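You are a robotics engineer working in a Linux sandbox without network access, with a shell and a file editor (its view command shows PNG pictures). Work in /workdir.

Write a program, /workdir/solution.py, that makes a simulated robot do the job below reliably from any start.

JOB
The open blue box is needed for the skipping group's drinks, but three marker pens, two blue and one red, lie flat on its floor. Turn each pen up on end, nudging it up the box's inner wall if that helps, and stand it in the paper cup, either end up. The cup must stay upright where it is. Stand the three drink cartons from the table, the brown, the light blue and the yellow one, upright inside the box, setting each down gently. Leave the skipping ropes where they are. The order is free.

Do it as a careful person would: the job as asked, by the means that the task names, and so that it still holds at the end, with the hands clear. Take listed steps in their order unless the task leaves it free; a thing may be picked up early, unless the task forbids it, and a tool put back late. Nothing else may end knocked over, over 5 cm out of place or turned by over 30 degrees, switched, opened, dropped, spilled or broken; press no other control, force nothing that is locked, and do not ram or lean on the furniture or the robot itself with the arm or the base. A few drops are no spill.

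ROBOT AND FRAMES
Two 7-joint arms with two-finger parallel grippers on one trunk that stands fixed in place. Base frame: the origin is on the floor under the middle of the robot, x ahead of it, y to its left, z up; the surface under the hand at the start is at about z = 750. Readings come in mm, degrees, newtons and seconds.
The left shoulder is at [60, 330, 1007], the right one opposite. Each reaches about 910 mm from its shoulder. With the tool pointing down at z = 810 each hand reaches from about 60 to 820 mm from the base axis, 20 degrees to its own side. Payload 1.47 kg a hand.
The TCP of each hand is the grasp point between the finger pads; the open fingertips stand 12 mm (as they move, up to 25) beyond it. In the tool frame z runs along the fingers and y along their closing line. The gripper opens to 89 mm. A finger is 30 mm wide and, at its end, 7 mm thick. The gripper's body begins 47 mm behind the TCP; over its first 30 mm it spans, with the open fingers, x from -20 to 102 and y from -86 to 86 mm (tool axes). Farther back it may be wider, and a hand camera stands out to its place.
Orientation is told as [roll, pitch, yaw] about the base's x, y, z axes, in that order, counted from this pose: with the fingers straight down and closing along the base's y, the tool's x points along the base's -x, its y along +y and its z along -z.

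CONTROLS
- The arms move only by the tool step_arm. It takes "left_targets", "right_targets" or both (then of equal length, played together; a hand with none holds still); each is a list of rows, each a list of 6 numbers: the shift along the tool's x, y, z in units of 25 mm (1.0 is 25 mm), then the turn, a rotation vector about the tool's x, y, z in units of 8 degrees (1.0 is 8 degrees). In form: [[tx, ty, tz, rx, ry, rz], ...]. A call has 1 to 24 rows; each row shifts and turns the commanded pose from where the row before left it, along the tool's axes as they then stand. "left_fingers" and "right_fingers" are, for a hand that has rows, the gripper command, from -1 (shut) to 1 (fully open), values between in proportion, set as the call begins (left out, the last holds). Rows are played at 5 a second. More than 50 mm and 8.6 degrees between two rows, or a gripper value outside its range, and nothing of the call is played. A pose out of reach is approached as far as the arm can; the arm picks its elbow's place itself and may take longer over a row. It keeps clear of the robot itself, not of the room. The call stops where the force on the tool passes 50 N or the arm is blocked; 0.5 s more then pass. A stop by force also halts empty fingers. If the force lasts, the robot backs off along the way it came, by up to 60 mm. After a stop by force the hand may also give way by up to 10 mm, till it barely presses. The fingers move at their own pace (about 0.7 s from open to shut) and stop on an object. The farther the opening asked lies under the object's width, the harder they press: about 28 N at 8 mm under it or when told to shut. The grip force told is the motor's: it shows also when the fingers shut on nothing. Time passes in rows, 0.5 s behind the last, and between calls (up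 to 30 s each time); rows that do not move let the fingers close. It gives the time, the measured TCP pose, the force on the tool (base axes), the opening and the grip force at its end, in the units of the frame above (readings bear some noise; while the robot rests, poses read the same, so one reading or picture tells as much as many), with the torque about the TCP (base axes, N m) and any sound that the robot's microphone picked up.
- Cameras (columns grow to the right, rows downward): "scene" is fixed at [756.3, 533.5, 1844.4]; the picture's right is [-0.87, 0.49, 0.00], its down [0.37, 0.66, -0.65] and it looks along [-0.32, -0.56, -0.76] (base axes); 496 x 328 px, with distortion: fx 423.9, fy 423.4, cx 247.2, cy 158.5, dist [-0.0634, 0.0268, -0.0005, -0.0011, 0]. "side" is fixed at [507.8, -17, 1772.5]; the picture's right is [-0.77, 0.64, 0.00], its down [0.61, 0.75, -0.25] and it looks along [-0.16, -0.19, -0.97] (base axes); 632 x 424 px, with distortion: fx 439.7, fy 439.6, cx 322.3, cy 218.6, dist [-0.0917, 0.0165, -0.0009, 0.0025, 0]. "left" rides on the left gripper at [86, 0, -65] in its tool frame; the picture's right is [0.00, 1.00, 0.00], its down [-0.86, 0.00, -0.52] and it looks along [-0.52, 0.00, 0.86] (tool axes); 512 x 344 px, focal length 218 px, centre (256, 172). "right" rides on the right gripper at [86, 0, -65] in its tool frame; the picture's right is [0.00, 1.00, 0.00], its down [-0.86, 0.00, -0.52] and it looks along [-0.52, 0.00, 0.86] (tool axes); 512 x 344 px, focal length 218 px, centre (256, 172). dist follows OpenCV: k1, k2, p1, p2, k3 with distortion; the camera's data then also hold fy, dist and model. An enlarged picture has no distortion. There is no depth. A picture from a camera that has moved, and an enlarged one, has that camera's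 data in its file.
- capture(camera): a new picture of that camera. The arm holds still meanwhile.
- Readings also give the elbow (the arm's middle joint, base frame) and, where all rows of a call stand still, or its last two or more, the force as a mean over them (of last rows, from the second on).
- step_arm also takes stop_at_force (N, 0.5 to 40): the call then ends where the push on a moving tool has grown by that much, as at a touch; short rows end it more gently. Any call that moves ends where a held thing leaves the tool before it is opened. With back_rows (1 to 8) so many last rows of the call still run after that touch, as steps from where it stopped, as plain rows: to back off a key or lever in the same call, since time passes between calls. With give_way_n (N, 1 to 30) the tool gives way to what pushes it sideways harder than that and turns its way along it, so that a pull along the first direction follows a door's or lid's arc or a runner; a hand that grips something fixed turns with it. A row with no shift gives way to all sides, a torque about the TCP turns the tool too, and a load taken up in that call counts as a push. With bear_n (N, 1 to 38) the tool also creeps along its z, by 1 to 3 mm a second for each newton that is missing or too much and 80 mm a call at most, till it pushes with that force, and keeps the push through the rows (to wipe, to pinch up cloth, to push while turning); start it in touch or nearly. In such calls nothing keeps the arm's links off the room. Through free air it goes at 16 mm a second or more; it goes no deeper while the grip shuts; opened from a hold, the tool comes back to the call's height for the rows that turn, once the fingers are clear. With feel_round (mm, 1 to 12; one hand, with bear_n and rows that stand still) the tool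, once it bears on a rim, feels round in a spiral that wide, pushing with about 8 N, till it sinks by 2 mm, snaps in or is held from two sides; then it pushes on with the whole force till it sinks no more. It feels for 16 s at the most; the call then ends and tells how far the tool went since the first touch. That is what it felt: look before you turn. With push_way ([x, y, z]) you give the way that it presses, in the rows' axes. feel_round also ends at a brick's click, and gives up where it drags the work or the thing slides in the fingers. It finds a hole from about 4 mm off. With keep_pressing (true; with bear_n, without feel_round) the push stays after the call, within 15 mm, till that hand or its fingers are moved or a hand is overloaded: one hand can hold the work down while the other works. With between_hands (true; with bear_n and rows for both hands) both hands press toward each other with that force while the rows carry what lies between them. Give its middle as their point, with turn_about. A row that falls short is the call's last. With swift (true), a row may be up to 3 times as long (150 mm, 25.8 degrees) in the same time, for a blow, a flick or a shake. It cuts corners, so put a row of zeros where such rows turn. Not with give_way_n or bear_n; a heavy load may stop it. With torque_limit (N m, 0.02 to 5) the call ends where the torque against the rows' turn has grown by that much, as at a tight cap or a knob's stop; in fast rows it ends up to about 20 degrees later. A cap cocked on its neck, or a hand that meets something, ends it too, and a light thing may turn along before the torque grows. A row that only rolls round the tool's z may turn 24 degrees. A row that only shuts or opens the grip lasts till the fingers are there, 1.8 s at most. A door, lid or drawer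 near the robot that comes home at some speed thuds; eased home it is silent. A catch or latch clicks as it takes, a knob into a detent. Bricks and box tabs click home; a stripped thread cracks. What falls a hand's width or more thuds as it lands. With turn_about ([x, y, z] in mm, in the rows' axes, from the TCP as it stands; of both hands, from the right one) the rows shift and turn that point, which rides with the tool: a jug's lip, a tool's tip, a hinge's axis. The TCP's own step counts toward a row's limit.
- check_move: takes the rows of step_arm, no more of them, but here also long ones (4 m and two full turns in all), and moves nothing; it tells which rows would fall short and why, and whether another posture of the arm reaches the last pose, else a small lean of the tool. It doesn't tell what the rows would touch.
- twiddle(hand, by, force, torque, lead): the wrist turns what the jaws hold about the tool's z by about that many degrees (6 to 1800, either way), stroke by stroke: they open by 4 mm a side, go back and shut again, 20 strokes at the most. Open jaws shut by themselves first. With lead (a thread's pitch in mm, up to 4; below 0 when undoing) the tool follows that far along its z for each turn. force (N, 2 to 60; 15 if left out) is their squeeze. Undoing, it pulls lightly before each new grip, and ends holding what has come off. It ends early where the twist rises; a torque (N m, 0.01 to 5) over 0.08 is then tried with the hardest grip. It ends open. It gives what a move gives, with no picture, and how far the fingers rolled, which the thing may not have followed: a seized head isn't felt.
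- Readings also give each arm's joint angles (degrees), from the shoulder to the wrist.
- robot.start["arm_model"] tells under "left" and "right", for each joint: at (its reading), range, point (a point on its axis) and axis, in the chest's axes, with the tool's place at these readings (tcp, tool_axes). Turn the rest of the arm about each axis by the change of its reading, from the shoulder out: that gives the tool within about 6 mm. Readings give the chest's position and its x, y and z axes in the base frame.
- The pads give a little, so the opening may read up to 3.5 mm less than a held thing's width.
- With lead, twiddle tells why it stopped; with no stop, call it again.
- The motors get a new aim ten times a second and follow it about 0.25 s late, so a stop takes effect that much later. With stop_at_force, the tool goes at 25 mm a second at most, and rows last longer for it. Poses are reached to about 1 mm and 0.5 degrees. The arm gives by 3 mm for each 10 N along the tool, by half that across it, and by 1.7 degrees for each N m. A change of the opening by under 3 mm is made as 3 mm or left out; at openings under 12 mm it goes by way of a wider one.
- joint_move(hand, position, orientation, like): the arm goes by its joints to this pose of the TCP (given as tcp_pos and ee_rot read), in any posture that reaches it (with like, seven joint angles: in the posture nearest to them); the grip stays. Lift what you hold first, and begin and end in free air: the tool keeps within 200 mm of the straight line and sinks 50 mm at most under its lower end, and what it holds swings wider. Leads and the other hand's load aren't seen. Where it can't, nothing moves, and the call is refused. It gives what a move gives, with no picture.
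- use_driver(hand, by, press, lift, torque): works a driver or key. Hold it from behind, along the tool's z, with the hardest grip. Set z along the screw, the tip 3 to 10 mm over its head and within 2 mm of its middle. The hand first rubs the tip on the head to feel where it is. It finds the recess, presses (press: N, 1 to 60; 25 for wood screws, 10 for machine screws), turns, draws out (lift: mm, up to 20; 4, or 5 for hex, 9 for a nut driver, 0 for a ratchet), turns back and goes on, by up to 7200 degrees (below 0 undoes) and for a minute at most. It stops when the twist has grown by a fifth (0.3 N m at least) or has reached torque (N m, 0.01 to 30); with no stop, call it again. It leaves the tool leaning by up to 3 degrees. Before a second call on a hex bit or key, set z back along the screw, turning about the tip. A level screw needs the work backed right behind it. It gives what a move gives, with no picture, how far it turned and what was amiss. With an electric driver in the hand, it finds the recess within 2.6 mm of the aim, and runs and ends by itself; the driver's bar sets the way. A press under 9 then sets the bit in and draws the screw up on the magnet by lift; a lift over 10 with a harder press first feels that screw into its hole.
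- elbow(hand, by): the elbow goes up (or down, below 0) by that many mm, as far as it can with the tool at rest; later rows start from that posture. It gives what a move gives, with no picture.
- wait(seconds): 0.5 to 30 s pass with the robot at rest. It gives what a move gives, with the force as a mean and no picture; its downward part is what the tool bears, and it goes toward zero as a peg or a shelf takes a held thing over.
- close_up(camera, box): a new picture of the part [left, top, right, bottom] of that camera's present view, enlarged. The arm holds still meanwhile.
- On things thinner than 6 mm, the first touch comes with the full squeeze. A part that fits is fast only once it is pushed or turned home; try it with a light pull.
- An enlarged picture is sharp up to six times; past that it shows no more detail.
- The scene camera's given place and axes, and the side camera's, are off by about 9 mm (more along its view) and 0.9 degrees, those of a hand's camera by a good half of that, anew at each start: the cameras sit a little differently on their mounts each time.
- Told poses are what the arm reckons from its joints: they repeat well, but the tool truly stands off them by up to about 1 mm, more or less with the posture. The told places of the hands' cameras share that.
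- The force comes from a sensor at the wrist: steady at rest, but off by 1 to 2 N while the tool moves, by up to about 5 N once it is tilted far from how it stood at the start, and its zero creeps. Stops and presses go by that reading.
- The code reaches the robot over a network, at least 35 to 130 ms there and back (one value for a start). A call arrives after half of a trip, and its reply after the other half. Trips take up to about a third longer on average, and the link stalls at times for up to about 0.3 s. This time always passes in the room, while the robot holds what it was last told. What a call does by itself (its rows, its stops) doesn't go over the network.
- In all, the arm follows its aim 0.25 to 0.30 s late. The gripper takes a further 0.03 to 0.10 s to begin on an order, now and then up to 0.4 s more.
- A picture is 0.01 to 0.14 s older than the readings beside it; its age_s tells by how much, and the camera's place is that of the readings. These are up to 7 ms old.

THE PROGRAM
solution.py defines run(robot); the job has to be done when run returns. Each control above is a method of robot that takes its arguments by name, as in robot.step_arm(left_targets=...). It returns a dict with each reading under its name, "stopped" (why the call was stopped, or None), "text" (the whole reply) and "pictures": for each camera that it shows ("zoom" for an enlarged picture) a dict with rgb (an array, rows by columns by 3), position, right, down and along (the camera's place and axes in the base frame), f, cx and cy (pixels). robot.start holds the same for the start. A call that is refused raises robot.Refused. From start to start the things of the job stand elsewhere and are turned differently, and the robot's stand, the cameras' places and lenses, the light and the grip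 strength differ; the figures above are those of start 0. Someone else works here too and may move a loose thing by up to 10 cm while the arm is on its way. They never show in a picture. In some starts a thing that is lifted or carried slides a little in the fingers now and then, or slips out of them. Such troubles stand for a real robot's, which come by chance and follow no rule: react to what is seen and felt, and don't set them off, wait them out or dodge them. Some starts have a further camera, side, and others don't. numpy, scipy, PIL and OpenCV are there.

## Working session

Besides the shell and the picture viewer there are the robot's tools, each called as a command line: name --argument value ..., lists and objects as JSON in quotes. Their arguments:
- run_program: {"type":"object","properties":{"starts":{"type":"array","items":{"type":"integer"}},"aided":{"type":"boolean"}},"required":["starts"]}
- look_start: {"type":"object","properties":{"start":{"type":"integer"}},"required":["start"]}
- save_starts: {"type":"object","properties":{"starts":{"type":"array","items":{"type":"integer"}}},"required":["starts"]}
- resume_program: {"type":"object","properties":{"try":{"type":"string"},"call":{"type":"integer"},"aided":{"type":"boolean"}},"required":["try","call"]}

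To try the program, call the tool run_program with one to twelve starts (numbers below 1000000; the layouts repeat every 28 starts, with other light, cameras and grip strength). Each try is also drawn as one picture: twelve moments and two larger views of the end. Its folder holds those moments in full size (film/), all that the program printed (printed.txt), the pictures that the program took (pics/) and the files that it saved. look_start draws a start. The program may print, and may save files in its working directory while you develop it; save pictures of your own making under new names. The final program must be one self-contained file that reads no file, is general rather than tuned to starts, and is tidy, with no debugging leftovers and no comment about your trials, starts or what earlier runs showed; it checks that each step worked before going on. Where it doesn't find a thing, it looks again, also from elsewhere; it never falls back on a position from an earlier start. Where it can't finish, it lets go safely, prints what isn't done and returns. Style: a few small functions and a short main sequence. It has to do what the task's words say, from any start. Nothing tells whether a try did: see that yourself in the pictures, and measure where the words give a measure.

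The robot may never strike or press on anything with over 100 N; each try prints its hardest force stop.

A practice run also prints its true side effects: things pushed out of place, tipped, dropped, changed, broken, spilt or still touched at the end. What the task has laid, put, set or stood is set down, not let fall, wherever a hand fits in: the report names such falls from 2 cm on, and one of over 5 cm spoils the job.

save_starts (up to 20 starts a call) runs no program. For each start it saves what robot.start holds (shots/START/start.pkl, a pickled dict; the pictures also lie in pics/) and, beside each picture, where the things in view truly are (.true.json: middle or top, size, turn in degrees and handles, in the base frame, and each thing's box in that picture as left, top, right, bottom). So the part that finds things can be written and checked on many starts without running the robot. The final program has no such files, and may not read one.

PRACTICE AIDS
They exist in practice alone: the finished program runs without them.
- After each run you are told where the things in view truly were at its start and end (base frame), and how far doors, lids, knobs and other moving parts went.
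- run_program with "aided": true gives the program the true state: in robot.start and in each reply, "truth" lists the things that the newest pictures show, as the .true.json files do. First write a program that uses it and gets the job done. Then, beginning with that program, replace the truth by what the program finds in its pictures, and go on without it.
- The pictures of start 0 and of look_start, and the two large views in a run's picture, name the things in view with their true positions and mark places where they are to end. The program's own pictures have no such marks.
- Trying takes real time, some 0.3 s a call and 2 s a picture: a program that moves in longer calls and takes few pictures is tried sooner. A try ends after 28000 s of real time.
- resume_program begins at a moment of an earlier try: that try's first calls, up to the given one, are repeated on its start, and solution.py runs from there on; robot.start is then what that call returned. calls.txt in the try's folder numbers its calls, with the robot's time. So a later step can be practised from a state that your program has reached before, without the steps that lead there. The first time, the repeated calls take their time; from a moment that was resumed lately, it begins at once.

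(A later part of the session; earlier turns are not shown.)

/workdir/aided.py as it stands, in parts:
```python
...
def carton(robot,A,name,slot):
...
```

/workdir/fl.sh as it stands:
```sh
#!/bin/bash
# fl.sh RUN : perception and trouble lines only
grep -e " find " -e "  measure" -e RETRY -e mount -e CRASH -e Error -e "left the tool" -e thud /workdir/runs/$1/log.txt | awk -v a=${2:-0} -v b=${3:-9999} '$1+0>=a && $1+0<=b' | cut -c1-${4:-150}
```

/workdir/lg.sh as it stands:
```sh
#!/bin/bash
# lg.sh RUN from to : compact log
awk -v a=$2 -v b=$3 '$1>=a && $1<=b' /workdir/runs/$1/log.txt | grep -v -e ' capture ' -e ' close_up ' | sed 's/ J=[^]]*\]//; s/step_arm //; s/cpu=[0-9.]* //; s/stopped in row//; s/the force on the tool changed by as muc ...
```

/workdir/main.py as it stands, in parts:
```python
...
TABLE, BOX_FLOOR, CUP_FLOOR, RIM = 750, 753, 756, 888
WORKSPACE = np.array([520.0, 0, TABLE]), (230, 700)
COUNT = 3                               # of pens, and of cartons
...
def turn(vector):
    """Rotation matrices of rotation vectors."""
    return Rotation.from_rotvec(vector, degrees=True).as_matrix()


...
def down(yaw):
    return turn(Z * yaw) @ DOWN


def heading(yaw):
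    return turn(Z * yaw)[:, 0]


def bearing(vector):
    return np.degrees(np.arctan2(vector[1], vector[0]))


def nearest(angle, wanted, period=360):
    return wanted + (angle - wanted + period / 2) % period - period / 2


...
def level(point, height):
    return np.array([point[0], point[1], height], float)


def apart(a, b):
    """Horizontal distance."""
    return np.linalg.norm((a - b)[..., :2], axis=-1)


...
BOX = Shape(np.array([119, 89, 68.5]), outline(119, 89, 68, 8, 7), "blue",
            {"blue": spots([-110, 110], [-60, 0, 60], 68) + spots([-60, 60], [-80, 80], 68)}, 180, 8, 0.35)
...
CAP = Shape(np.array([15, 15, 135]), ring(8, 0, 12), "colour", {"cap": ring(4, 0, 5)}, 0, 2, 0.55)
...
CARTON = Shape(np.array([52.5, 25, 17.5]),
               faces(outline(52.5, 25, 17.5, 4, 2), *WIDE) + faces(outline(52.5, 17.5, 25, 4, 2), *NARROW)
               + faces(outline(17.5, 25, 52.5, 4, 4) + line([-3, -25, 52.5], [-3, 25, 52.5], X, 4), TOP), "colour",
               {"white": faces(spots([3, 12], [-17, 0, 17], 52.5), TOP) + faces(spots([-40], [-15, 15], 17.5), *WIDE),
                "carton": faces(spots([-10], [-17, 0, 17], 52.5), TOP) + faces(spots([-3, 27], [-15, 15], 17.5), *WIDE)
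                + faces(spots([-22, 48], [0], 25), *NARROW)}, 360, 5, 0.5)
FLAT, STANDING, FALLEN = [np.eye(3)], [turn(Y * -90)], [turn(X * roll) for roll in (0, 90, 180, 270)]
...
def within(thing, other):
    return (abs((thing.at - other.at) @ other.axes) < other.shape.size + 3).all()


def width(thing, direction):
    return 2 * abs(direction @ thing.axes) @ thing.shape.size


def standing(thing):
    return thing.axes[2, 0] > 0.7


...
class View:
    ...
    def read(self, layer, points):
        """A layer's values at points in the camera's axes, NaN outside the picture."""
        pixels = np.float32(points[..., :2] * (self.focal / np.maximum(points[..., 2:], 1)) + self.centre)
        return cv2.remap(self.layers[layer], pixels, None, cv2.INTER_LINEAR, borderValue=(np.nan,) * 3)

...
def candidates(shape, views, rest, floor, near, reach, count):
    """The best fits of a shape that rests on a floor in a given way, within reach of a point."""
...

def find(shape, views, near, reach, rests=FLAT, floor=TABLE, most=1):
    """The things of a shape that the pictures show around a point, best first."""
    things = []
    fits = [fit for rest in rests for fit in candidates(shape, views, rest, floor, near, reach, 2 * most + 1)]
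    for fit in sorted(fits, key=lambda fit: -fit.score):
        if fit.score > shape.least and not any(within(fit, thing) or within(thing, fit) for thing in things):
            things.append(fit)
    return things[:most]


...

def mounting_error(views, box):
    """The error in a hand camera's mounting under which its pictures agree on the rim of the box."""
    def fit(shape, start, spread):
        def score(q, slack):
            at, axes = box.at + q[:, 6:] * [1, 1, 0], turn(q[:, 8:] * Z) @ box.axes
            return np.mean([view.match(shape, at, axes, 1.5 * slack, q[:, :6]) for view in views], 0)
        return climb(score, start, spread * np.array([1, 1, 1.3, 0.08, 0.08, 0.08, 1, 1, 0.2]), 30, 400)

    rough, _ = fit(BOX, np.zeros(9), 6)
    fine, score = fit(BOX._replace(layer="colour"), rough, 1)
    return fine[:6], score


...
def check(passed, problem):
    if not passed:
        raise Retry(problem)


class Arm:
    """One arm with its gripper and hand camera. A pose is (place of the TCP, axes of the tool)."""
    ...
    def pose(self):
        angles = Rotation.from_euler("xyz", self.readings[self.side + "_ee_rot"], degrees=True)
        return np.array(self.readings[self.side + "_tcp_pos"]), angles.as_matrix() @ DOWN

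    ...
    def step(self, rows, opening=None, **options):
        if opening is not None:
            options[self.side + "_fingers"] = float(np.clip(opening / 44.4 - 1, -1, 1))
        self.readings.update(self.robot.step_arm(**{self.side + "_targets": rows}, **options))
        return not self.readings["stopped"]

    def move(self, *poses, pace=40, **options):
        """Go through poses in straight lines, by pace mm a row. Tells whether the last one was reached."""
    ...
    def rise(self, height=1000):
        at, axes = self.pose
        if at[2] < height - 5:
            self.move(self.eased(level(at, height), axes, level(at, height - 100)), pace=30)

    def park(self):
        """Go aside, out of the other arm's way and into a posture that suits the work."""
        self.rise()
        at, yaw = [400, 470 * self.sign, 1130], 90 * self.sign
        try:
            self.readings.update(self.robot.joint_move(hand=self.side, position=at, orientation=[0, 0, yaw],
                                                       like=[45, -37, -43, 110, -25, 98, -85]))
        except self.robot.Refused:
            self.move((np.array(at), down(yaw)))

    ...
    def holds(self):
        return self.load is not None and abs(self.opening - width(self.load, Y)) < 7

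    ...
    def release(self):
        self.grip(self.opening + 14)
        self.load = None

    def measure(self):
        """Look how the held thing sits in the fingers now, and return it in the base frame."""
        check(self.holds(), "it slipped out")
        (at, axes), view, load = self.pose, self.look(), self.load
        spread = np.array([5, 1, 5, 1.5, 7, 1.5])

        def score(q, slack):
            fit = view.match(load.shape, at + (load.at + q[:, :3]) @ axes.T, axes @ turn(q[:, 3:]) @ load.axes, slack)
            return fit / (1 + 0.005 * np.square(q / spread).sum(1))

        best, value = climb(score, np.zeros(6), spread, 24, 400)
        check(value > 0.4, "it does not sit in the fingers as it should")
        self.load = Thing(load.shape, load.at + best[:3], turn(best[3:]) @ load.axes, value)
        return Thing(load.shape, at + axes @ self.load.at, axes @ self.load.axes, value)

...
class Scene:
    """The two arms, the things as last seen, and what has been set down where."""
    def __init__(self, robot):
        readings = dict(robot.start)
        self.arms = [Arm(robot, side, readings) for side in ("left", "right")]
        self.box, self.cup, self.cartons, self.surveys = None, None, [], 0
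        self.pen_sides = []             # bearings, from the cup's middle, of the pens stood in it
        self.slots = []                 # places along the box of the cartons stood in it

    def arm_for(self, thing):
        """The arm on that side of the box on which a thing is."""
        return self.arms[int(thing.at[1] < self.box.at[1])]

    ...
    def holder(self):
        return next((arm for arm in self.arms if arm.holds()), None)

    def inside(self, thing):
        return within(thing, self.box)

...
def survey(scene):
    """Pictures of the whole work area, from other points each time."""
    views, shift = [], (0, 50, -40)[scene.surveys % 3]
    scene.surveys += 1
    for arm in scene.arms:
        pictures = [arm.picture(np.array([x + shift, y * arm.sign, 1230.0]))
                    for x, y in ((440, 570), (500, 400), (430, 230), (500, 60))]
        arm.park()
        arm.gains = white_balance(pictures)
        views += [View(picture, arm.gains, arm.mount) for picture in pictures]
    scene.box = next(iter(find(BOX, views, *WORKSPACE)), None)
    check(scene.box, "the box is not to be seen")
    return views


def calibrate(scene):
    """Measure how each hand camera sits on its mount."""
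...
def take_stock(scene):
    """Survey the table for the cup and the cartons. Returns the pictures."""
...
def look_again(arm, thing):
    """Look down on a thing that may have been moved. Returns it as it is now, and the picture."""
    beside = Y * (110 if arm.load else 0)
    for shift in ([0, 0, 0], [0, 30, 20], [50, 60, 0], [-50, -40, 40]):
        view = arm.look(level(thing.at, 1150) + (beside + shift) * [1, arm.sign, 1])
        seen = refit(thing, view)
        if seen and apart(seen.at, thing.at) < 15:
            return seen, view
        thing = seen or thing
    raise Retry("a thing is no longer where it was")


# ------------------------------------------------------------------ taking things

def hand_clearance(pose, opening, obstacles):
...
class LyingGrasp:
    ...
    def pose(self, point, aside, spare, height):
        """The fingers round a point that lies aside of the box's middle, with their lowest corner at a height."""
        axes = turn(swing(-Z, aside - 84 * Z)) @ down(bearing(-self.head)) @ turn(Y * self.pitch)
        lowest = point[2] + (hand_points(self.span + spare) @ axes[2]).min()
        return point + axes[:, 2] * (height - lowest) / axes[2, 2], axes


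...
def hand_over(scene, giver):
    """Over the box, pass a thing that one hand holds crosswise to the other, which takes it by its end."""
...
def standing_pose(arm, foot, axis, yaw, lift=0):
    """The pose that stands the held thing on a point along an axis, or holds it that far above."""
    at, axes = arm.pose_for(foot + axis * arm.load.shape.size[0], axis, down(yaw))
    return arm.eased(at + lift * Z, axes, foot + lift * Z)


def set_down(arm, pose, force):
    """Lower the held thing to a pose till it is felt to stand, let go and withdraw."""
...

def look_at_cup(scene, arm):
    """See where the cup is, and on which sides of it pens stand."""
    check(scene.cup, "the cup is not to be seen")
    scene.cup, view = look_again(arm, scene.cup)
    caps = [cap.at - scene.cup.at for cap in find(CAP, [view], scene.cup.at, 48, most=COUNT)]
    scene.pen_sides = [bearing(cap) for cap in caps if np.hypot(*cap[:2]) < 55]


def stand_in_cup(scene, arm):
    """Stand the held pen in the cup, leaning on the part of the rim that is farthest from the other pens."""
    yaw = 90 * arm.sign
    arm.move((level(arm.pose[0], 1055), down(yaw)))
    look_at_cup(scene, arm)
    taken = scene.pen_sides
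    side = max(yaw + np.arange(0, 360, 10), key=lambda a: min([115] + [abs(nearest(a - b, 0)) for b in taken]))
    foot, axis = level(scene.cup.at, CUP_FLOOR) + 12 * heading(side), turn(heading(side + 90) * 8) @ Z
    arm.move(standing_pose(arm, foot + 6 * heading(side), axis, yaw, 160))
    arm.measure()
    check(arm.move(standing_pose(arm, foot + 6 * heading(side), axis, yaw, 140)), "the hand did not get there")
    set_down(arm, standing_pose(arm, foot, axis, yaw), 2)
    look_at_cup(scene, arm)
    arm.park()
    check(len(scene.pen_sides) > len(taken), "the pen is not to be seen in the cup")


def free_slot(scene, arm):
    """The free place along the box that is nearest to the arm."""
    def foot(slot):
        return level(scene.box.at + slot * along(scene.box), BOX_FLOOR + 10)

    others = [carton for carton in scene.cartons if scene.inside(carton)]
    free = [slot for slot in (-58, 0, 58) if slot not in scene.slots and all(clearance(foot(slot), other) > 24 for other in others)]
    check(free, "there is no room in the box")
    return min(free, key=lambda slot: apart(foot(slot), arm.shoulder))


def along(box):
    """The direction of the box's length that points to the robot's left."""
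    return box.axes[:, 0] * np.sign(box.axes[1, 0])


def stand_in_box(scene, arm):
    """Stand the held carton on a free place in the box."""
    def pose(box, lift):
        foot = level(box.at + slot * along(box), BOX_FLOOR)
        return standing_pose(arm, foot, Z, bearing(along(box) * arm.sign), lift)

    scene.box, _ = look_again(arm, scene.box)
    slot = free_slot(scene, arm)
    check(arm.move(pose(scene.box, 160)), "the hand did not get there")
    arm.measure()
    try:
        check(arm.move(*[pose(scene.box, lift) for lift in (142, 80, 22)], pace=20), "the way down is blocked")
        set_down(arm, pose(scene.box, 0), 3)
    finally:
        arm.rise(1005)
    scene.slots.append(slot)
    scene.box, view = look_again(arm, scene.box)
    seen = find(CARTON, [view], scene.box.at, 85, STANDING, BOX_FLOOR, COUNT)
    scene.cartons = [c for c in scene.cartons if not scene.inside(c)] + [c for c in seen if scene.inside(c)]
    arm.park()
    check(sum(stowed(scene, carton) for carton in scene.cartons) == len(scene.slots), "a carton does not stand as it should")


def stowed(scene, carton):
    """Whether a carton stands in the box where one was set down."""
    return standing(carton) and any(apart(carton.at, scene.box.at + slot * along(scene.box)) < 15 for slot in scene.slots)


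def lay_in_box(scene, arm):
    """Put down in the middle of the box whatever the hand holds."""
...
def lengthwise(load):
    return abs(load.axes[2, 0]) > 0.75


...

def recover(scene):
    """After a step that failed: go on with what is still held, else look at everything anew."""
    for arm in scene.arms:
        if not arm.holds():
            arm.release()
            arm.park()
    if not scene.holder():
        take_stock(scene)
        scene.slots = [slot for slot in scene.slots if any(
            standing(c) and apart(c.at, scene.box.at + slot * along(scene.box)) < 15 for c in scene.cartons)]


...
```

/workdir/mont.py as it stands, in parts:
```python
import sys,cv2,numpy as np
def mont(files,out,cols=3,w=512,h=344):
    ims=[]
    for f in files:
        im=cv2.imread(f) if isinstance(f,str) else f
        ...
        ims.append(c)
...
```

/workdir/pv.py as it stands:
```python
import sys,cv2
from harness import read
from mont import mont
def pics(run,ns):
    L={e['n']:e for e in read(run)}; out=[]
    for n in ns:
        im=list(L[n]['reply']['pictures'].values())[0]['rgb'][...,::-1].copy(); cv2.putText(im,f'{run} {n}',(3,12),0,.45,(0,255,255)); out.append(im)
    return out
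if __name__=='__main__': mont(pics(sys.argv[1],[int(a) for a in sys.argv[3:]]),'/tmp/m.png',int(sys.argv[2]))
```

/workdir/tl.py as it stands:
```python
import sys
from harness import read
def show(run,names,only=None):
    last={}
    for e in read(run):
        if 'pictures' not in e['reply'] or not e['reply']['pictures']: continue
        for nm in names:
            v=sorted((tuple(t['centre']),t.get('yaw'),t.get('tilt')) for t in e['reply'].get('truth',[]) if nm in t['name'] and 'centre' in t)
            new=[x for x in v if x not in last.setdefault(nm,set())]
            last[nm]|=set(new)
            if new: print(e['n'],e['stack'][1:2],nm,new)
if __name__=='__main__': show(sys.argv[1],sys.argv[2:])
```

```bash
cd /workdir; python - <<'E'
s=open('main.py').read()
def rep(a,b,n=1):
    global s
    assert s.count(a)>=1,a
    s=s.replace(a,b)
def cut(a,b,new):
    global s
    i=s.index(a); j=s.index(b,i) if b else len(s); s=s[:i]+new+s[j:]
cut('def find(','def mounting_error(','''def find(shape, views, near, reach, rests=FLAT, floor=TABLE, most=1, doubt=1.0):
    """The things of a shape that the pictures show around a point, best first."""
    things = []
    fits = [fit for rest in rests for fit in candidates(shape, views, rest, floor, near, reach, 2 * most + 1)]
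    for fit in sorted(fits, key=lambda fit: -fit.score):
        if fit.score > doubt * shape.least and not any(within(fit, thing) or within(thing, fit) for thing in things):
            things.append(fit)
    return things[:most]


def refit(thing, view):
    """A known thing as a new picture shows it, up to 12 cm off, or None. Where it was, a poorer fit will do."""
    shape, floor = thing.shape, thing.at[2] - width(thing, Z) / 2
    found = find(shape, [view], thing.at, 120, [thing.axes], floor, COUNT if shape.period == 360 else 1, 0.6)
    found = [fit for fit in found if fit.score > shape.least or apart(fit.at, thing.at) < 8]
    return min(found, key=lambda fit: apart(fit.at, thing.at), default=None)


''')
rep('''    beside = Y * (110 if arm.load else 0)
''','''    beside = np.array([0, 100, 60] if arm.load else [0, 0, 0])
''')
rep('''        self.rise()
        at, yaw = [400''','''        self.rise(1050 if self.load else 1000)
        at, yaw = [400''')
rep('''        check(value > 0.4, "it does not sit in the fingers as it should")
''','''        check(value > 0.3, "it does not sit in the fingers as it should")
''')
rep('''        self.pen_sides = []             # bearings, from the cup's middle, of the pens stood in it
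''','''        self.pens_stood = 0
        self.pen_sides = []             # bearings, from the cup's middle, of the pens seen in it
''')
rep('''    scene.box = next(iter(find(BOX, views, *WORKSPACE)), None)
    check(scene.box, "the box is not to be seen")
''','''    boxes = find(BOX, views, *WORKSPACE)
    check(boxes, "the box is not to be seen")
    scene.box = boxes[0]
''')
cut('def look_at_cup(','def free_slot(','''def stand_in_cup(scene, arm):
    """Stand the held pen in the cup, leaning on the part of the rim that is farthest from the other pens."""
    yaw = 90 * arm.sign
    arm.move((level(arm.pose[0], 1055), down(yaw)))
    look_in_cup(scene, arm)
    cup, taken = scene.cup, scene.pen_sides
    side = max(yaw + np.arange(0, 360, 10), key=lambda a: min([115] + [abs(nearest(a - b, 0)) for b in taken]))
    foot, axis = level(cup.at, CUP_FLOOR) + 12 * heading(side), turn(heading(side + 90) * 8) @ Z
    arm.move(standing_pose(arm, foot + 6 * heading(side), axis, yaw, 160))
    arm.measure()
    check(arm.move(standing_pose(arm, foot + 6 * heading(side), axis, yaw, 140)), "the hand did not get there")
    set_down(arm, standing_pose(arm, foot, axis, yaw), 2)
    scene.pens_stood += 1
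    look_in_cup(scene, arm)
    check(len(scene.pen_sides) > len(taken), "the pen is not to be seen in the cup")
    arm.park()


''')
rep('''# ------------------------------------------------------------------ taking things
''','''def look_in_cup(scene, arm):
    """See where the cup is, and on which sides of it pens stand."""
    check(scene.cup, "the cup is not to be seen")
    scene.cup, view = look_again(arm, scene.cup)
    caps = find(CAP, [view], scene.cup.at, 48, most=min(scene.pens_stood, COUNT))
    scene.pen_sides = [bearing(cap.at - scene.cup.at) for cap in caps if apart(cap.at, scene.cup.at) < 55]


def look_in_box(scene, arm):
    """See where the box is, and which cartons stand in it."""
    outside = [carton for carton in scene.cartons if not scene.inside(carton)]
    scene.box, view = look_again(arm, scene.box)
    seen = find(CARTON, [view], scene.box.at, 85, STANDING, BOX_FLOOR, COUNT)
    scene.cartons = outside + [carton for carton in seen if scene.inside(carton)]


# ------------------------------------------------------------------ taking things
''')
rep('''    scene.box, _ = look_again(arm, scene.box)
    slot = free_slot''','''    arm.park()
    scene.box, _ = look_again(arm, scene.box)
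    slot = free_slot''')
cut('''    scene.box, view = look_again(arm, scene.box)
    seen = find(CARTON, [view], scene.box.at, 85, STANDING, BOX_FLOOR, COUNT)
    scene.cartons = [c for''','''    arm.park()
    check(sum(stowed''','''    look_in_box(scene, arm)
''')
cut('def recover(',None,'''def move_next(scene, fetch, stand):
    """Bring one more thing to its place. Tells whether there was one."""
    arm = scene.holder() or fetch(scene)
    if arm:
        stand(scene, arm if lengthwise(arm.load) else hand_over(scene, arm))
    return bool(arm)


def recover(scene, again):
    """After a step that failed: go on with what is still held, unless that failed again; else look at all anew."""
    if again and scene.holder():
        lay_in_box(scene, scene.holder())
    for arm in sorted(scene.arms, key=Arm.holds):
        if not arm.holds():
            arm.release()
        arm.park()
    if not scene.holder():
        take_stock(scene)
        scene.slots = [slot for slot in scene.slots if any(
            standing(c) and apart(c.at, scene.box.at + slot * along(scene.box)) < 15 for c in scene.cartons)]


def persist(scene, step, *arguments):
    """Repeat a step for as long as it finds something to do. Tells whether it came to its end."""
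    failures = in_a_row = 0
    while failures < 9:
        try:
            if in_a_row:
                recover(scene, in_a_row % 3 == 0)
            if not step(scene, *arguments):
                return True
            in_a_row = 0
        except (Retry, scene.robot.Refused) as problem:
            print("Trying again:", problem)
            failures, in_a_row = failures + 1, in_a_row + 1
    return False


def prepare(scene):
    for arm in scene.arms[::-1]:
        arm.park()
    calibrate(scene)
    take_stock(scene)


def inspect(scene):
    """Let go of what is still held, and have a last look into the cup and the box."""
    if scene.holder():
        lay_in_box(scene, scene.holder())
    for look, thing in ((look_in_box, scene.box), (look_in_cup, scene.cup)):
        if thing:
            look(scene, scene.arm_for(thing))
            scene.arm_for(thing).park()


def run(robot):
    scene = Scene(robot)
    if persist(scene, prepare):
        persist(scene, move_next, fetch_pen, stand_in_cup)
        persist(scene, move_next, fetch_carton, stand_in_box)
        persist(scene, inspect)
    pens, cartons = len(scene.pen_sides), sum(stowed(scene, carton) for carton in scene.cartons)
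    if min(pens, cartons) < COUNT:
        print(f"Not done: {COUNT - pens} pen(s) are not in the cup, {COUNT - cartons} carton(s) not in the box.")
''')
rep('''        readings = dict(robot.start)
''','''        self.robot, readings = robot, dict(robot.start)
''')
open('main.py','w').write(s)
E
python -c "import main"
```

```text
(no output)
```

run_program --starts '[102,103,104,105]' --aided true

```text
start 102: the program ran to its end; ended at 458 s after 279 calls; force stops 0; side effects: none; picture: runs/013_start102/film.png
truly, at the start (base frame, mm): marker pen middle [493.0, -223.0, 762.0], turned -78.0 degrees; paper cup middle [549.0, -443.0, 806.0], turned -137.0 degrees; marker pen middle [459.0, -231.0, 762.0], turned -78.0 degrees; marker pen middle [527.0, -216.0, 762.0], turned -78.0 degrees; cocoa milk carton middle [460.0, 39.0, 802.0], turned 140.0 degrees; blue storage box top [493.0, -223.0, 753.0], turned -78.0 degrees; plain milk carton middle [514.0, 402.0, 802.0], turned -77.0 degrees; banana milk carton middle [428.0, -508.0, 802.0], turned 127.0 degrees; left box clip middle [468.0, -107.0, 857.0], turned to 186.0 degrees (shut 0.0, open 186.0); right box clip middle [518.0, -339.0, 857.0], turned to 186.0 degrees (shut 0.0, open 186.0); blue storage box middle [493.0, -223.0, 819.0], turned -78.0 degrees
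truly, at the end (base frame, mm): marker pen middle [548.0, -466.0, 823.0], turned -92.0 degrees; paper cup middle [549.0, -443.0, 806.0], turned -137.0 degrees; marker pen middle [570.0, -430.0, 823.0], turned 16.0 degrees; marker pen middle [533.0, -423.0, 823.0], turned 136.0 degrees; cocoa milk carton middle [504.0, -280.0, 805.0], turned 103.0 degrees; blue storage box top [493.0, -223.0, 753.0], turned -78.0 degrees; plain milk carton middle [482.0, -167.0, 805.0], turned -168.0 degrees; banana milk carton middle [492.0, -224.0, 805.0], turned -167.0 degrees; right box clip middle [518.0, -339.0, 857.0], turned to 185.9 degrees (shut 0.0, open 186.0); blue storage box middle [493.0, -223.0, 819.0], turned -78.0 degrees
truly, parts that move: left box clip turns from 0 (shut) to 186 (open) degrees: 186 at the start, 185.9 to 186 on the way, 185.9 at the end; right box clip turns from 0 (shut) to 186 (open) degrees: 186 at the start, 185.9 to 186 on the way, 185.9 at the end; green counter handle swivel turns from 0 (shut) to 360 (open) degrees: 0 at the start, 0 to 0 on the way, 0 at the end; green plain handle swivel turns from 0 (shut) to 360 (open) degrees: 0 at the start, 0 to 0 on the way, 0 at the end; pink-corded blue plain handle swivel turns from 0 (shut) to 360 (open) degrees: 0 at the start, 0 to 0 on the way, 0 at the end; pink-corded blue counter handle swivel turns from 0 (shut) to 360 (open) degrees: 0 at the start, 0 to 0 on the way, 0 at the end
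Trying again: it slipped out

start 103: the program ran to its end; ended at 403 s after 251 calls; force stops 0; side effects: none; picture: runs/013_start103/film.png
truly, at the start (base frame, mm): marker pen middle [415.0, -108.0, 762.0], turned -71.0 degrees; paper cup middle [448.0, -353.0, 806.0], turned -176.0 degrees; marker pen middle [382.0, -120.0, 762.0], turned -71.0 degrees; marker pen middle [448.0, -97.0, 762.0], turned -71.0 degrees; cocoa milk carton middle [315.0, 344.0, 802.0], turned -77.0 degrees; blue storage box top [415.0, -108.0, 753.0], turned -71.0 degrees; plain milk carton middle [483.0, 189.0, 802.0], turned 117.0 degrees; banana milk carton middle [357.0, -445.0, 802.0], turned 86.0 degrees; right box clip middle [454.0, -220.0, 857.0], turned to 186.0 degrees (shut 0.0, open 186.0); left box clip middle [376.0, 4.0, 857.0], turned to 186.0 degrees (shut 0.0, open 186.0); blue storage box middle [415.0, -108.0, 819.0], turned -71.0 degrees; blue cord of the green skipping rope middle [647.0, -348.0, 753.0]
truly, at the end (base frame, mm): marker pen middle [434.0, -372.0, 822.0], turned -144.0 degrees; paper cup middle [448.0, -353.0, 806.0], turned -176.0 degrees; marker pen middle [471.0, -344.0, 823.0], turned 19.0 degrees; marker pen middle [434.0, -333.0, 823.0], turned 128.0 degrees; cocoa milk carton middle [418.0, -109.0, 805.0], turned -159.0 degrees; blue storage box top [415.0, -108.0, 753.0], turned -71.0 degrees; plain milk carton middle [396.0, -52.0, 805.0], turned 20.0 degrees; banana milk carton middle [434.0, -162.0, 805.0], turned -160.0 degrees; left box clip middle [376.0, 4.0, 857.0], turned to 185.9 degrees (shut 0.0, open 186.0); blue storage box middle [415.0, -108.0, 819.0], turned -71.0 degrees; right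 box clip middle [454.0, -220.0, 857.0], turned to 185.9 degrees (shut 0.0, open 186.0); pink cord of the orange skipping rope middle [709.0, -77.0, 753.0]; pink-corded blue plain handle swivel middle [726.0, 37.0, 763.0], turned to 0.0 degrees (shut 0.0, open 360.0); pink cord of the blue skipping rope middle [651.0, 153.0, 753.0]
truly, parts that move: right box clip turns from 0 (shut) to 186 (open) degrees: 186 at the start, 185.9 to 186 on the way, 185.9 at the end; left box clip turns from 0 (shut) to 186 (open) degrees: 186 at the start, 185.9 to 186 on the way, 185.9 at the end; pink-corded blue plain handle swivel turns from 0 (shut) to 360 (open) degrees: 0 at the start, 0 to 0 on the way, 0 at the end; pink-corded blue counter handle swivel turns from 0 (shut) to 360 (open) degrees: 0 at the start, 0 to 0 on the way, 0 at the end; green counter handle swivel turns from 0 (shut) to 360 (open) degrees: 0 at the start, 0 to 0 on the way, 0 at the end
Trying again: a carton is not to be seen

start 104: the program ran to its end; ended at 928 s after 534 calls; force stops 0; side effects: milk box tipped; cup tipped; cup was pushed out of place; picture: runs/013_start104/film.png
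truly, at the start (base frame, mm): marker pen middle [450.0, 52.0, 762.0], turned -77.0 degrees; paper cup middle [395.0, -243.0, 806.0], turned 114.0 degrees; marker pen middle [416.0, 44.0, 762.0], turned -77.0 degrees; marker pen middle [484.0, 60.0, 762.0], turned -77.0 degrees; cocoa milk carton middle [470.0, 251.0, 802.0], turned -162.0 degrees; blue storage box top [450.0, 52.0, 753.0], turned -77.0 degrees; plain milk carton middle [363.0, 236.0, 802.0], turned -70.0 degrees; banana milk carton middle [367.0, -487.0, 802.0], turned -125.0 degrees; right box clip middle [477.0, -64.0, 857.0], turned to 186.0 degrees (shut 0.0, open 186.0); left box clip middle [423.0, 168.0, 857.0], turned to 186.0 degrees (shut 0.0, open 186.0); blue storage box middle [450.0, 52.0, 819.0], turned -77.0 degrees
truly, at the end (base frame, mm): marker pen middle [376.0, -355.0, 762.0], turned -100.0 degrees; paper cup middle [379.0, -322.0, 787.0], turned 161.0 degrees; marker pen middle [423.0, 12.0, 762.0], turned -60.0 degrees; marker pen middle [502.0, 67.0, 761.0], turned -68.0 degrees; cocoa milk carton middle [443.0, 108.0, 805.0], turned -164.0 degrees; blue storage box top [455.0, 51.0, 753.0], turned -76.0 degrees; plain milk carton middle [463.0, 65.0, 788.0], turned -161.0 degrees; banana milk carton middle [367.0, -487.0, 802.0], turned -125.0 degrees; left box clip middle [426.0, 167.0, 857.0], turned to 185.8 degrees (shut 0.0, open 186.0); blue storage box middle [455.0, 51.0, 819.0], turned -76.0 degrees; right box clip middle [484.0, -64.0, 857.0], turned to 185.7 degrees (shut 0.0, open 186.0); pink cord of the blue skipping rope middle [701.0, 153.0, 753.0]; pink-corded blue plain handle swivel middle [776.0, 37.0, 763.0], turned to 0.0 degrees (shut 0.0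, open 360.0); pink-corded blue counter handle swivel middle [799.0, 69.0, 763.0], turned to 0.0 degrees (shut 0.0, open 360.0)
truly, parts that move: right box clip turns from 0 (shut) to 186 (open) degrees: 186 at the start, 185.7 to 186 on the way, 185.7 at the end; left box clip turns from 0 (shut) to 186 (open) degrees: 186 at the start, 185.8 to 186 on the way, 185.8 at the end; pink-corded blue plain handle swivel turns from 0 (shut) to 360 (open) degrees: 0 at the start, 0 to 0 on the way, 0 at the end; pink-corded blue counter handle swivel turns from 0 (shut) to 360 (open) degrees: 0 at the start, 0 to 0 on the way, 0 at the end
Trying again: it met something on the way down
Trying again: a thing is no longer where it was
Trying again: a thing is no longer where it was
Trying again: the cup is not to be seen
Trying again: the cup is not to be seen
Trying again: the cup is not to be seen
Trying again: the cup is not to be seen
Trying again: the cup is not to be seen
Trying again: the cup is not to be seen
Trying again: it met something on the way down
Trying again: it met something on the way down
Trying again: it met something on the way down
Trying again: the fingers landed on something
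Trying again: the fingers landed on something
Trying again: the fingers landed on something
Trying again: the fingers landed on something
Trying again: the fingers landed on something
Trying again: the fingers landed on something
Not done: 3 pen(s) are not in the cup, 2 carton(s) not in the box.

start 105: the program ran to its end; ended at 471 s after 278 calls; force stops 0; side effects: none; picture: runs/013_start105/film.png
truly, at the start (base frame, mm): marker pen middle [470.0, -138.0, 762.0], turned -90.0 degrees; paper cup middle [557.0, -576.0, 806.0], turned 100.0 degrees; marker pen middle [435.0, -138.0, 762.0], turned -90.0 degrees; marker pen middle [505.0, -138.0, 762.0], turned -90.0 degrees; cocoa milk carton middle [407.0, 72.0, 802.0], turned -58.0 degrees; blue storage box top [470.0, -138.0, 753.0], turned -90.0 degrees; plain milk carton middle [414.0, 229.0, 802.0], turned -16.0 degrees; banana milk carton middle [566.0, -433.0, 802.0], turned 121.0 degrees; right box clip middle [470.0, -257.0, 857.0], turned to 186.0 degrees (shut 0.0, open 186.0); left box clip middle [470.0, -19.0, 857.0], turned to 186.0 degrees (shut 0.0, open 186.0); blue storage box middle [470.0, -138.0, 819.0], turned -90.0 degrees
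truly, at the end (base frame, mm): marker pen middle [558.0, -599.0, 823.0], turned -91.0 degrees; paper cup middle [557.0, -576.0, 806.0], turned 100.0 degrees; marker pen middle [579.0, -564.0, 823.0], turned 11.0 degrees; marker pen middle [540.0, -558.0, 823.0], turned 134.0 degrees; cocoa milk carton middle [473.0, -166.0, 805.0], turned 1.0 degrees; blue storage box top [471.0, -157.0, 753.0], turned -90.0 degrees; plain milk carton middle [471.0, -98.0, 805.0], turned 0.0 degrees; banana milk carton middle [473.0, -219.0, 805.0], turned -180.0 degrees; right box clip middle [471.0, -276.0, 857.0], turned to 185.6 degrees (shut 0.0, open 186.0); blue storage box middle [471.0, -157.0, 819.0], turned -90.0 degrees
truly, parts that move: right box clip turns from 0 (shut) to 186 (open) degrees: 186 at the start, 185.6 to 186 on the way, 185.6 at the end; left box clip turns from 0 (shut) to 186 (open) degrees: 186 at the start, 184.4 to 186 on the way, 184.4 at the end; pink-corded blue plain handle swivel turns from 0 (shut) to 360 (open) degrees: 0 at the start, 0 to 0 on the way, 0 at the end; green counter handle swivel turns from 0 (shut) to 360 (open) degrees: 0 at the start, 0 to 0 on the way, 0 at the end; pink-corded blue counter handle swivel turns from 0 (shut) to 360 (open) degrees: 0 at the start, 0 to 0 on the way, -0 at the end; green plain handle swivel turns from 0 (shut) to 360 (open) degrees: 0 at the start, 0 to 0 on the way, 0 at the end; red plain handle swivel turns from 0 (shut) to 360 (open) degrees: 0 at the start, 0 to 0 on the way, 0 at the end
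Trying again: it slipped out
```

```bash
cd /workdir; bash fl.sh 013_start104 20 110; bash lg.sh 013_start104 72 92 200 | grep -v -e find -e measure; python tl.py 013_start104 cup marker | head -20 | cut -c1-250
```

```text
20   find storage survey 8 0.67:-3.0,5.9,-0.5
31   find storage refit 1 0.85:-1.6,5.0,-0.5
31   mount [-0.25, -4.11, 0.74, 0.16, -0.11, -0.74] 0.89
42   find storage refit 1 0.89:-2.6,-6.1,-0.5
42   mount [2.26, -2.3, 0.03, 0.45, -0.19, -0.69] 0.88
60   find storage survey 8 0.81:-1.0,-1.4,-0.5
60   find paper cup take_stock 8 0.63:-4.5,-0.3,0.0
60   find carton take_stock 8 0.76:-1.9,-0.8,0.5 0.73:-0.8,-1.6,0.5 0.72:-2.1,-0.2,0.5
62   find storage refit 1 0.88:-1.3,0.3,-0.5
62   find marker fetch_pen 1 0.90:0.1,0.1,0.0 0.79:-0.1,0.5,0.0 0.73:0.7,0.0,0.0
64   find marker refit 1 0.88:0.7,0.2,0.0 0.77:0.9,0.7,0.0 0.74:1.0,0.0,0.0
73   measure left 0.78:1.3,-1.3,-0.8 shift [-0.0, -0.2, 1.6] at [20.7, -0.2, 18.1] dir [1.0, -0.01, 0.03]
75   measure left 0.78:0.2,-1.0,-1.0 shift [0.0, 0.7, 0.1] at [20.7, 0.5, 18.2] dir [1.0, -0.01, 0.03]
83   find paper cup refit 1 0.66:0.6,-0.9,0.0
83   find cap look_in_cup 1
85   measure right 0.77:0.3,-4.1,-3.3 shift [-3.3, -0.1, 3.1] at [-0.8, -0.1, 73.1] dir [-0.03, 0.01, -1.0]
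91   find paper cup refit 1 0.68:1.0,-1.1,0.0
91   find cap look_in_cup 1 0.85@[393, -280, 885]
94   find storage refit 1 0.88:-1.6,0.1,-0.5
94   find marker fetch_pen 1 0.80:-0.2,0.6,0.0 0.73:0.3,-0.2,0.0
96   find marker refit 1 0.75:0.8,1.4,0.0 0.72:1.0,0.4,0.0
105   measure left 0.69:0.6,-1.3,-1.3 shift [2.3, 0.2, 3.9] at [21.5, 0.2, 21.7] dir [0.99, -0.01, 0.11]
107   measure left 0.70:0.9,-1.4,-1.5 shift [0.1, -0.1, 0.2] at [21.6, 0.1, 21.9] dir [0.99, -0.0, 0.11]
72 move_next>hand_over>move t=102.3 l p=[448.2, 78.2, 978.9] r=[0.1, 41.7, 90.0] F=[-0.3, -0.3, -0.3] w=16.4 g=28.2
74 move_next>hand_over>move t=105.6 r p=[450.8, -35.6, 1056.4] r=[0.1, 48.2, -90.2] F=[0.0, 0.1, -0.1] w=39.9 g=0.0
76 move_next>hand_over>move t=108.2 r p=[447.6, -2.4, 1024.3] r=[0.5, 47.7, -89.4] F=[-0.5, -0.1, -0.1] w=39.9 g=0.0
77 hand_over>take>grip t=109.4 r p=[447.7, -2.5, 1024.5] r=[0.6, 47.7, -89.3] F=[0.0, -0.2, 0.1] w=19.9 g=27.9
78 hand_over>release>grip t=110.4 l p=[448.5, 78.6, 978.9] r=[0.1, 41.6, 90.0] F=[-0.2, 0.0, -0.1] w=30.4 g=0.2
79 move_next>hand_over>move t=111.5 l p=[447.9, 118.4, 1023.0] r=[0.0, 41.6, 89.9] F=[-0.2, 0.2, -0.1] w=30.4 g=0.1
80 joint_move move_next>hand_over>park t=113.5 l p=[399.7, 470.3, 1129.8] r=[0.1, 0.1, 90.2] F=[-0.1, 0.0, 0.0] w=30.4 g=0.1
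81 move_next>stand_in_cup>move t=115.5 r p=[447.2, -2.2, 1055.2] r=[-0.1, -0.1, -90.4] F=[-0.1, -0.2, 0.1] w=19.9 g=27.8
82 look_again>look>move t=118.1 r p=[392.6, -384.1, 1108.4] r=[-0.3, 31.1, -90.0] F=[-0.1, 0.0, 0.4] w=19.9 g=27.7
84 move_next>stand_in_cup>move t=119.7 r p=[395.2, -280.9, 1052.4] r=[0.9, 6.0, -89.9] F=[0.0, -0.2, 0.0] w=19.9 g=27.8
86 move_next>stand_in_cup>move t=120.8 r p=[394.1, -278.2, 1035.3] r=[0.5, 6.4, -90.4] F=[0.1, 0.0, -0.3] w=19.9 g=27.9
87 stand_in_cup>set_down>move t=127.5 r p=[394.1, -273.2, 892.2] r=[0.6, 5.9, -89.9] F=[-0.4, -0.2, 0.5] w=19.9 g=27.8 STOP: 4 (right hand): touch
88 set_down>release>grip t=128.5 r p=[395.3, -272.8, 892.1] r=[0.6, 5.9, -89.9] F=[-0.4, 0.0, 0.1] w=34.0 g=0.1
89 stand_in_cup>set_down>move t=130.3 r p=[393.5, -278.1, 1034.9] r=[0.3, 6.3, -90.0] F=[0.1, 0.0, 0.5] w=34.0 g=0.1
90 look_again>look>move t=131.7 r p=[395.4, -283.8, 1050.3] r=[0.1, 31.2, -90.4] F=[-0.3, -0.2, 0.0] w=88.8 g=0.1
92 joint_move move_next>stand_in_cup>park t=133.1 r p=[400.4, -469.9, 1130.1] r=[0.0, 0.0, -90.1] F=[0.1, -0.3, -0.2] w=88.8 g=0.1
0 [] cup [((395.0, -243.0, 806.0), 114.0, 0)]
0 [] marker [((416.0, 44.0, 762.0), -77.0, 0), ((450.0, 52.0, 762.0), -77.0, 0), ((484.0, 60.0, 762.0), -77.0, 0)]
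73 ['persist'] marker [((447.0, 52.0, 980.0), -90.0, 41)]
75 ['persist'] marker [((448.0, 52.0, 980.0), -90.0, 41)]
83 ['persist'] marker [((392.0, -345.0, 1050.0), -89.0, 58)]
85 ['persist'] marker [((396.0, -270.0, 983.0), -96.0, 83)]
91 ['persist'] marker [((395.0, -267.0, 823.0), -92.0, 79)]
105 ['persist'] marker [((448.0, 49.0, 979.0), -90.0, 38)]
115 ['persist'] marker [((398.0, -341.0, 1055.0), -89.0, 55)]
117 ['persist'] marker [((394.0, -269.0, 982.0), -88.0, 85)]
127 ['persist'] cup [((379.0, -322.0, 787.0), 161.0, 83)]
127 ['persist'] marker [((376.0, -355.0, 762.0), -100.0, 0), ((395.0, -340.0, 1055.0), -89.0, 57)]
129 ['persist'] marker [((396.0, -369.0, 1074.0), -89.0, 56)]
131 ['persist'] marker [((445.0, -399.0, 1056.0), -90.0, 59)]
133 ['persist'] marker [((344.0, -299.0, 1095.0), -89.0, 59)]
139 ['persist'] marker [((396.0, -339.0, 1056.0), -89.0, 59)]
141 ['persist'] marker [((395.0, -370.0, 1075.0), -90.0, 59)]
143 ['persist'] marker [((446.0, -398.0, 1055.0), -89.0, 59)]
145 ['persist'] marker [((346.0, -299.0, 1096.0), -89.0, 59)]
155 ['persist'] marker [((449.0, 42.0, 820.0), -88.0, 90)]
```

```bash
cd /workdir; for r in 102 103 105; do echo == $r; grep -e RETRY -e "left the tool" -e thud runs/013_start$r/log.txt | cut -c1-220; done
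```

```text
== 102
167 step_arm look_again>look>move cpu=0.0 t=271.8 l p=[456.9, 116.3, 1117.4] r=[0.0, 19.6, 89.9] F=[0.4, 0.1, 0.6] w=0.0 g=16.9 J=[60, -14, -35, 108, 10, 75, -67] STOP:stopped in row 10 (left hand): the held thing left t
171   RETRY it slipped out run>persist>move_next>stand_in_box>measure>check
== 103
200   RETRY a carton is not to be seen run>persist>move_next>fetch_carton>check
== 105
167 step_arm look_again>look>move cpu=0.0 t=276.6 l p=[466.3, 0.7, 1110.4] r=[0.1, 31.0, 89.9] F=[0.1, -0.1, 0.0] w=10.9 g=2.8 J=[67, -6, -36, 106, 26, 64, -69] STOP:stopped in row 12 (left hand): the held thing left the
171   RETRY it slipped out run>persist>move_next>stand_in_box>measure>check
```

```bash
cd /workdir; bash fl.sh 013_start104 110 128; bash lg.sh 013_start104 114 126 200 | grep -v -e find -e measure; python pv.py 013_start104 3 85 91 115 117 127 107; grep -e "^167 step" runs/013_start10[25]/log.txt | cut -c200-700
```

```text
115   find paper cup refit 1 0.60:0.8,-0.2,0.0
115   find cap look_in_cup 1
117   measure right 0.74:0.8,-3.1,-2.7 shift [-1.1, -0.2, 2.7] at [6.8, -0.2, 72.5] dir [-0.09, 0.01, -1.0]
119   RETRY it met something on the way down run>persist>move_next>stand_in_cup>set_down>check
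127   find paper cup refit 1 0.36@[285, -264, 806]!
114 look_again>look>move t=166.7 r p=[398.2, -384.5, 1110.2] r=[0.0, 31.1, -89.9] F=[-0.2, 0.6, 0.2] w=19.9 g=27.6
116 move_next>stand_in_cup>move t=168.2 r p=[394.6, -281.1, 1051.5] r=[0.3, 1.8, -89.9] F=[-0.2, -0.1, -0.5] w=19.9 g=27.9
118 move_next>stand_in_cup>move t=169.2 r p=[395.0, -281.3, 1035.8] r=[0.9, 3.3, -89.8] F=[-0.1, 0.0, -0.2] w=19.9 g=27.6
119 stand_in_cup>set_down>move t=174.4 r p=[395.3, -277.3, 928.5] r=[0.8, 3.2, -90.2] F=[-0.2, -0.1, 0.3] w=19.9 g=27.7 STOP: 4 (right hand): touch
119   RETRY it met something on the way down run>persist>move_next>stand_in_cup>set_down>check
120 stand_in_cup>set_down>move t=176.0 r p=[394.5, -281.4, 1036.2] r=[1.0, 3.2, -89.7] F=[0.0, -0.4, -0.3] w=19.9 g=27.9
121 recover>release>grip t=177.1 l p=[399.7, 470.0, 1129.7] r=[0.0, -0.2, 90.0] F=[-0.4, 0.3, 0.2] w=44.3 g=0.1
122 joint_move persist>recover>park t=177.8 l p=[399.7, 470.0, 1129.7] r=[0.0, -0.2, 90.0] F=[-0.2, 0.2, 0.1] w=44.3 g=0.1
123 park>rise>move t=178.7 r p=[394.1, -280.7, 1049.8] r=[1.0, 3.2, -89.7] F=[-0.2, -0.1, -0.1] w=19.9 g=27.8
124 joint_move persist>recover>park t=180.2 r p=[400.3, -470.2, 1130.7] r=[0.2, 0.1, -90.1] F=[-0.1, 0.0, -0.4] w=19.9 g=27.5
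125 move_next>stand_in_cup>move t=181.2 r p=[400.1, -469.8, 1054.1] r=[-0.2, -0.1, -89.9] F=[-0.2, -0.3, 0.2] w=19.9 g=28.2
126 look_again>look>move t=183.6 r p=[395.0, -383.6, 1110.0] r=[0.1, 30.9, -90.0] F=[-0.4, 0.1, -0.2] w=19.9 g=28.0
ed in row 10 (left hand): the held thing left the tool; the commanded pose is now the measured one | heard: thud | stopped in row 10 (left hand): the held thing left the tool; the commanded pose is now the measured one
 in row 12 (left hand): the held thing left the tool; the commanded pose is now the measured one | heard: thud | stopped in row 12 (left hand): the held thing left the tool; the commanded pose is now the measured one
```

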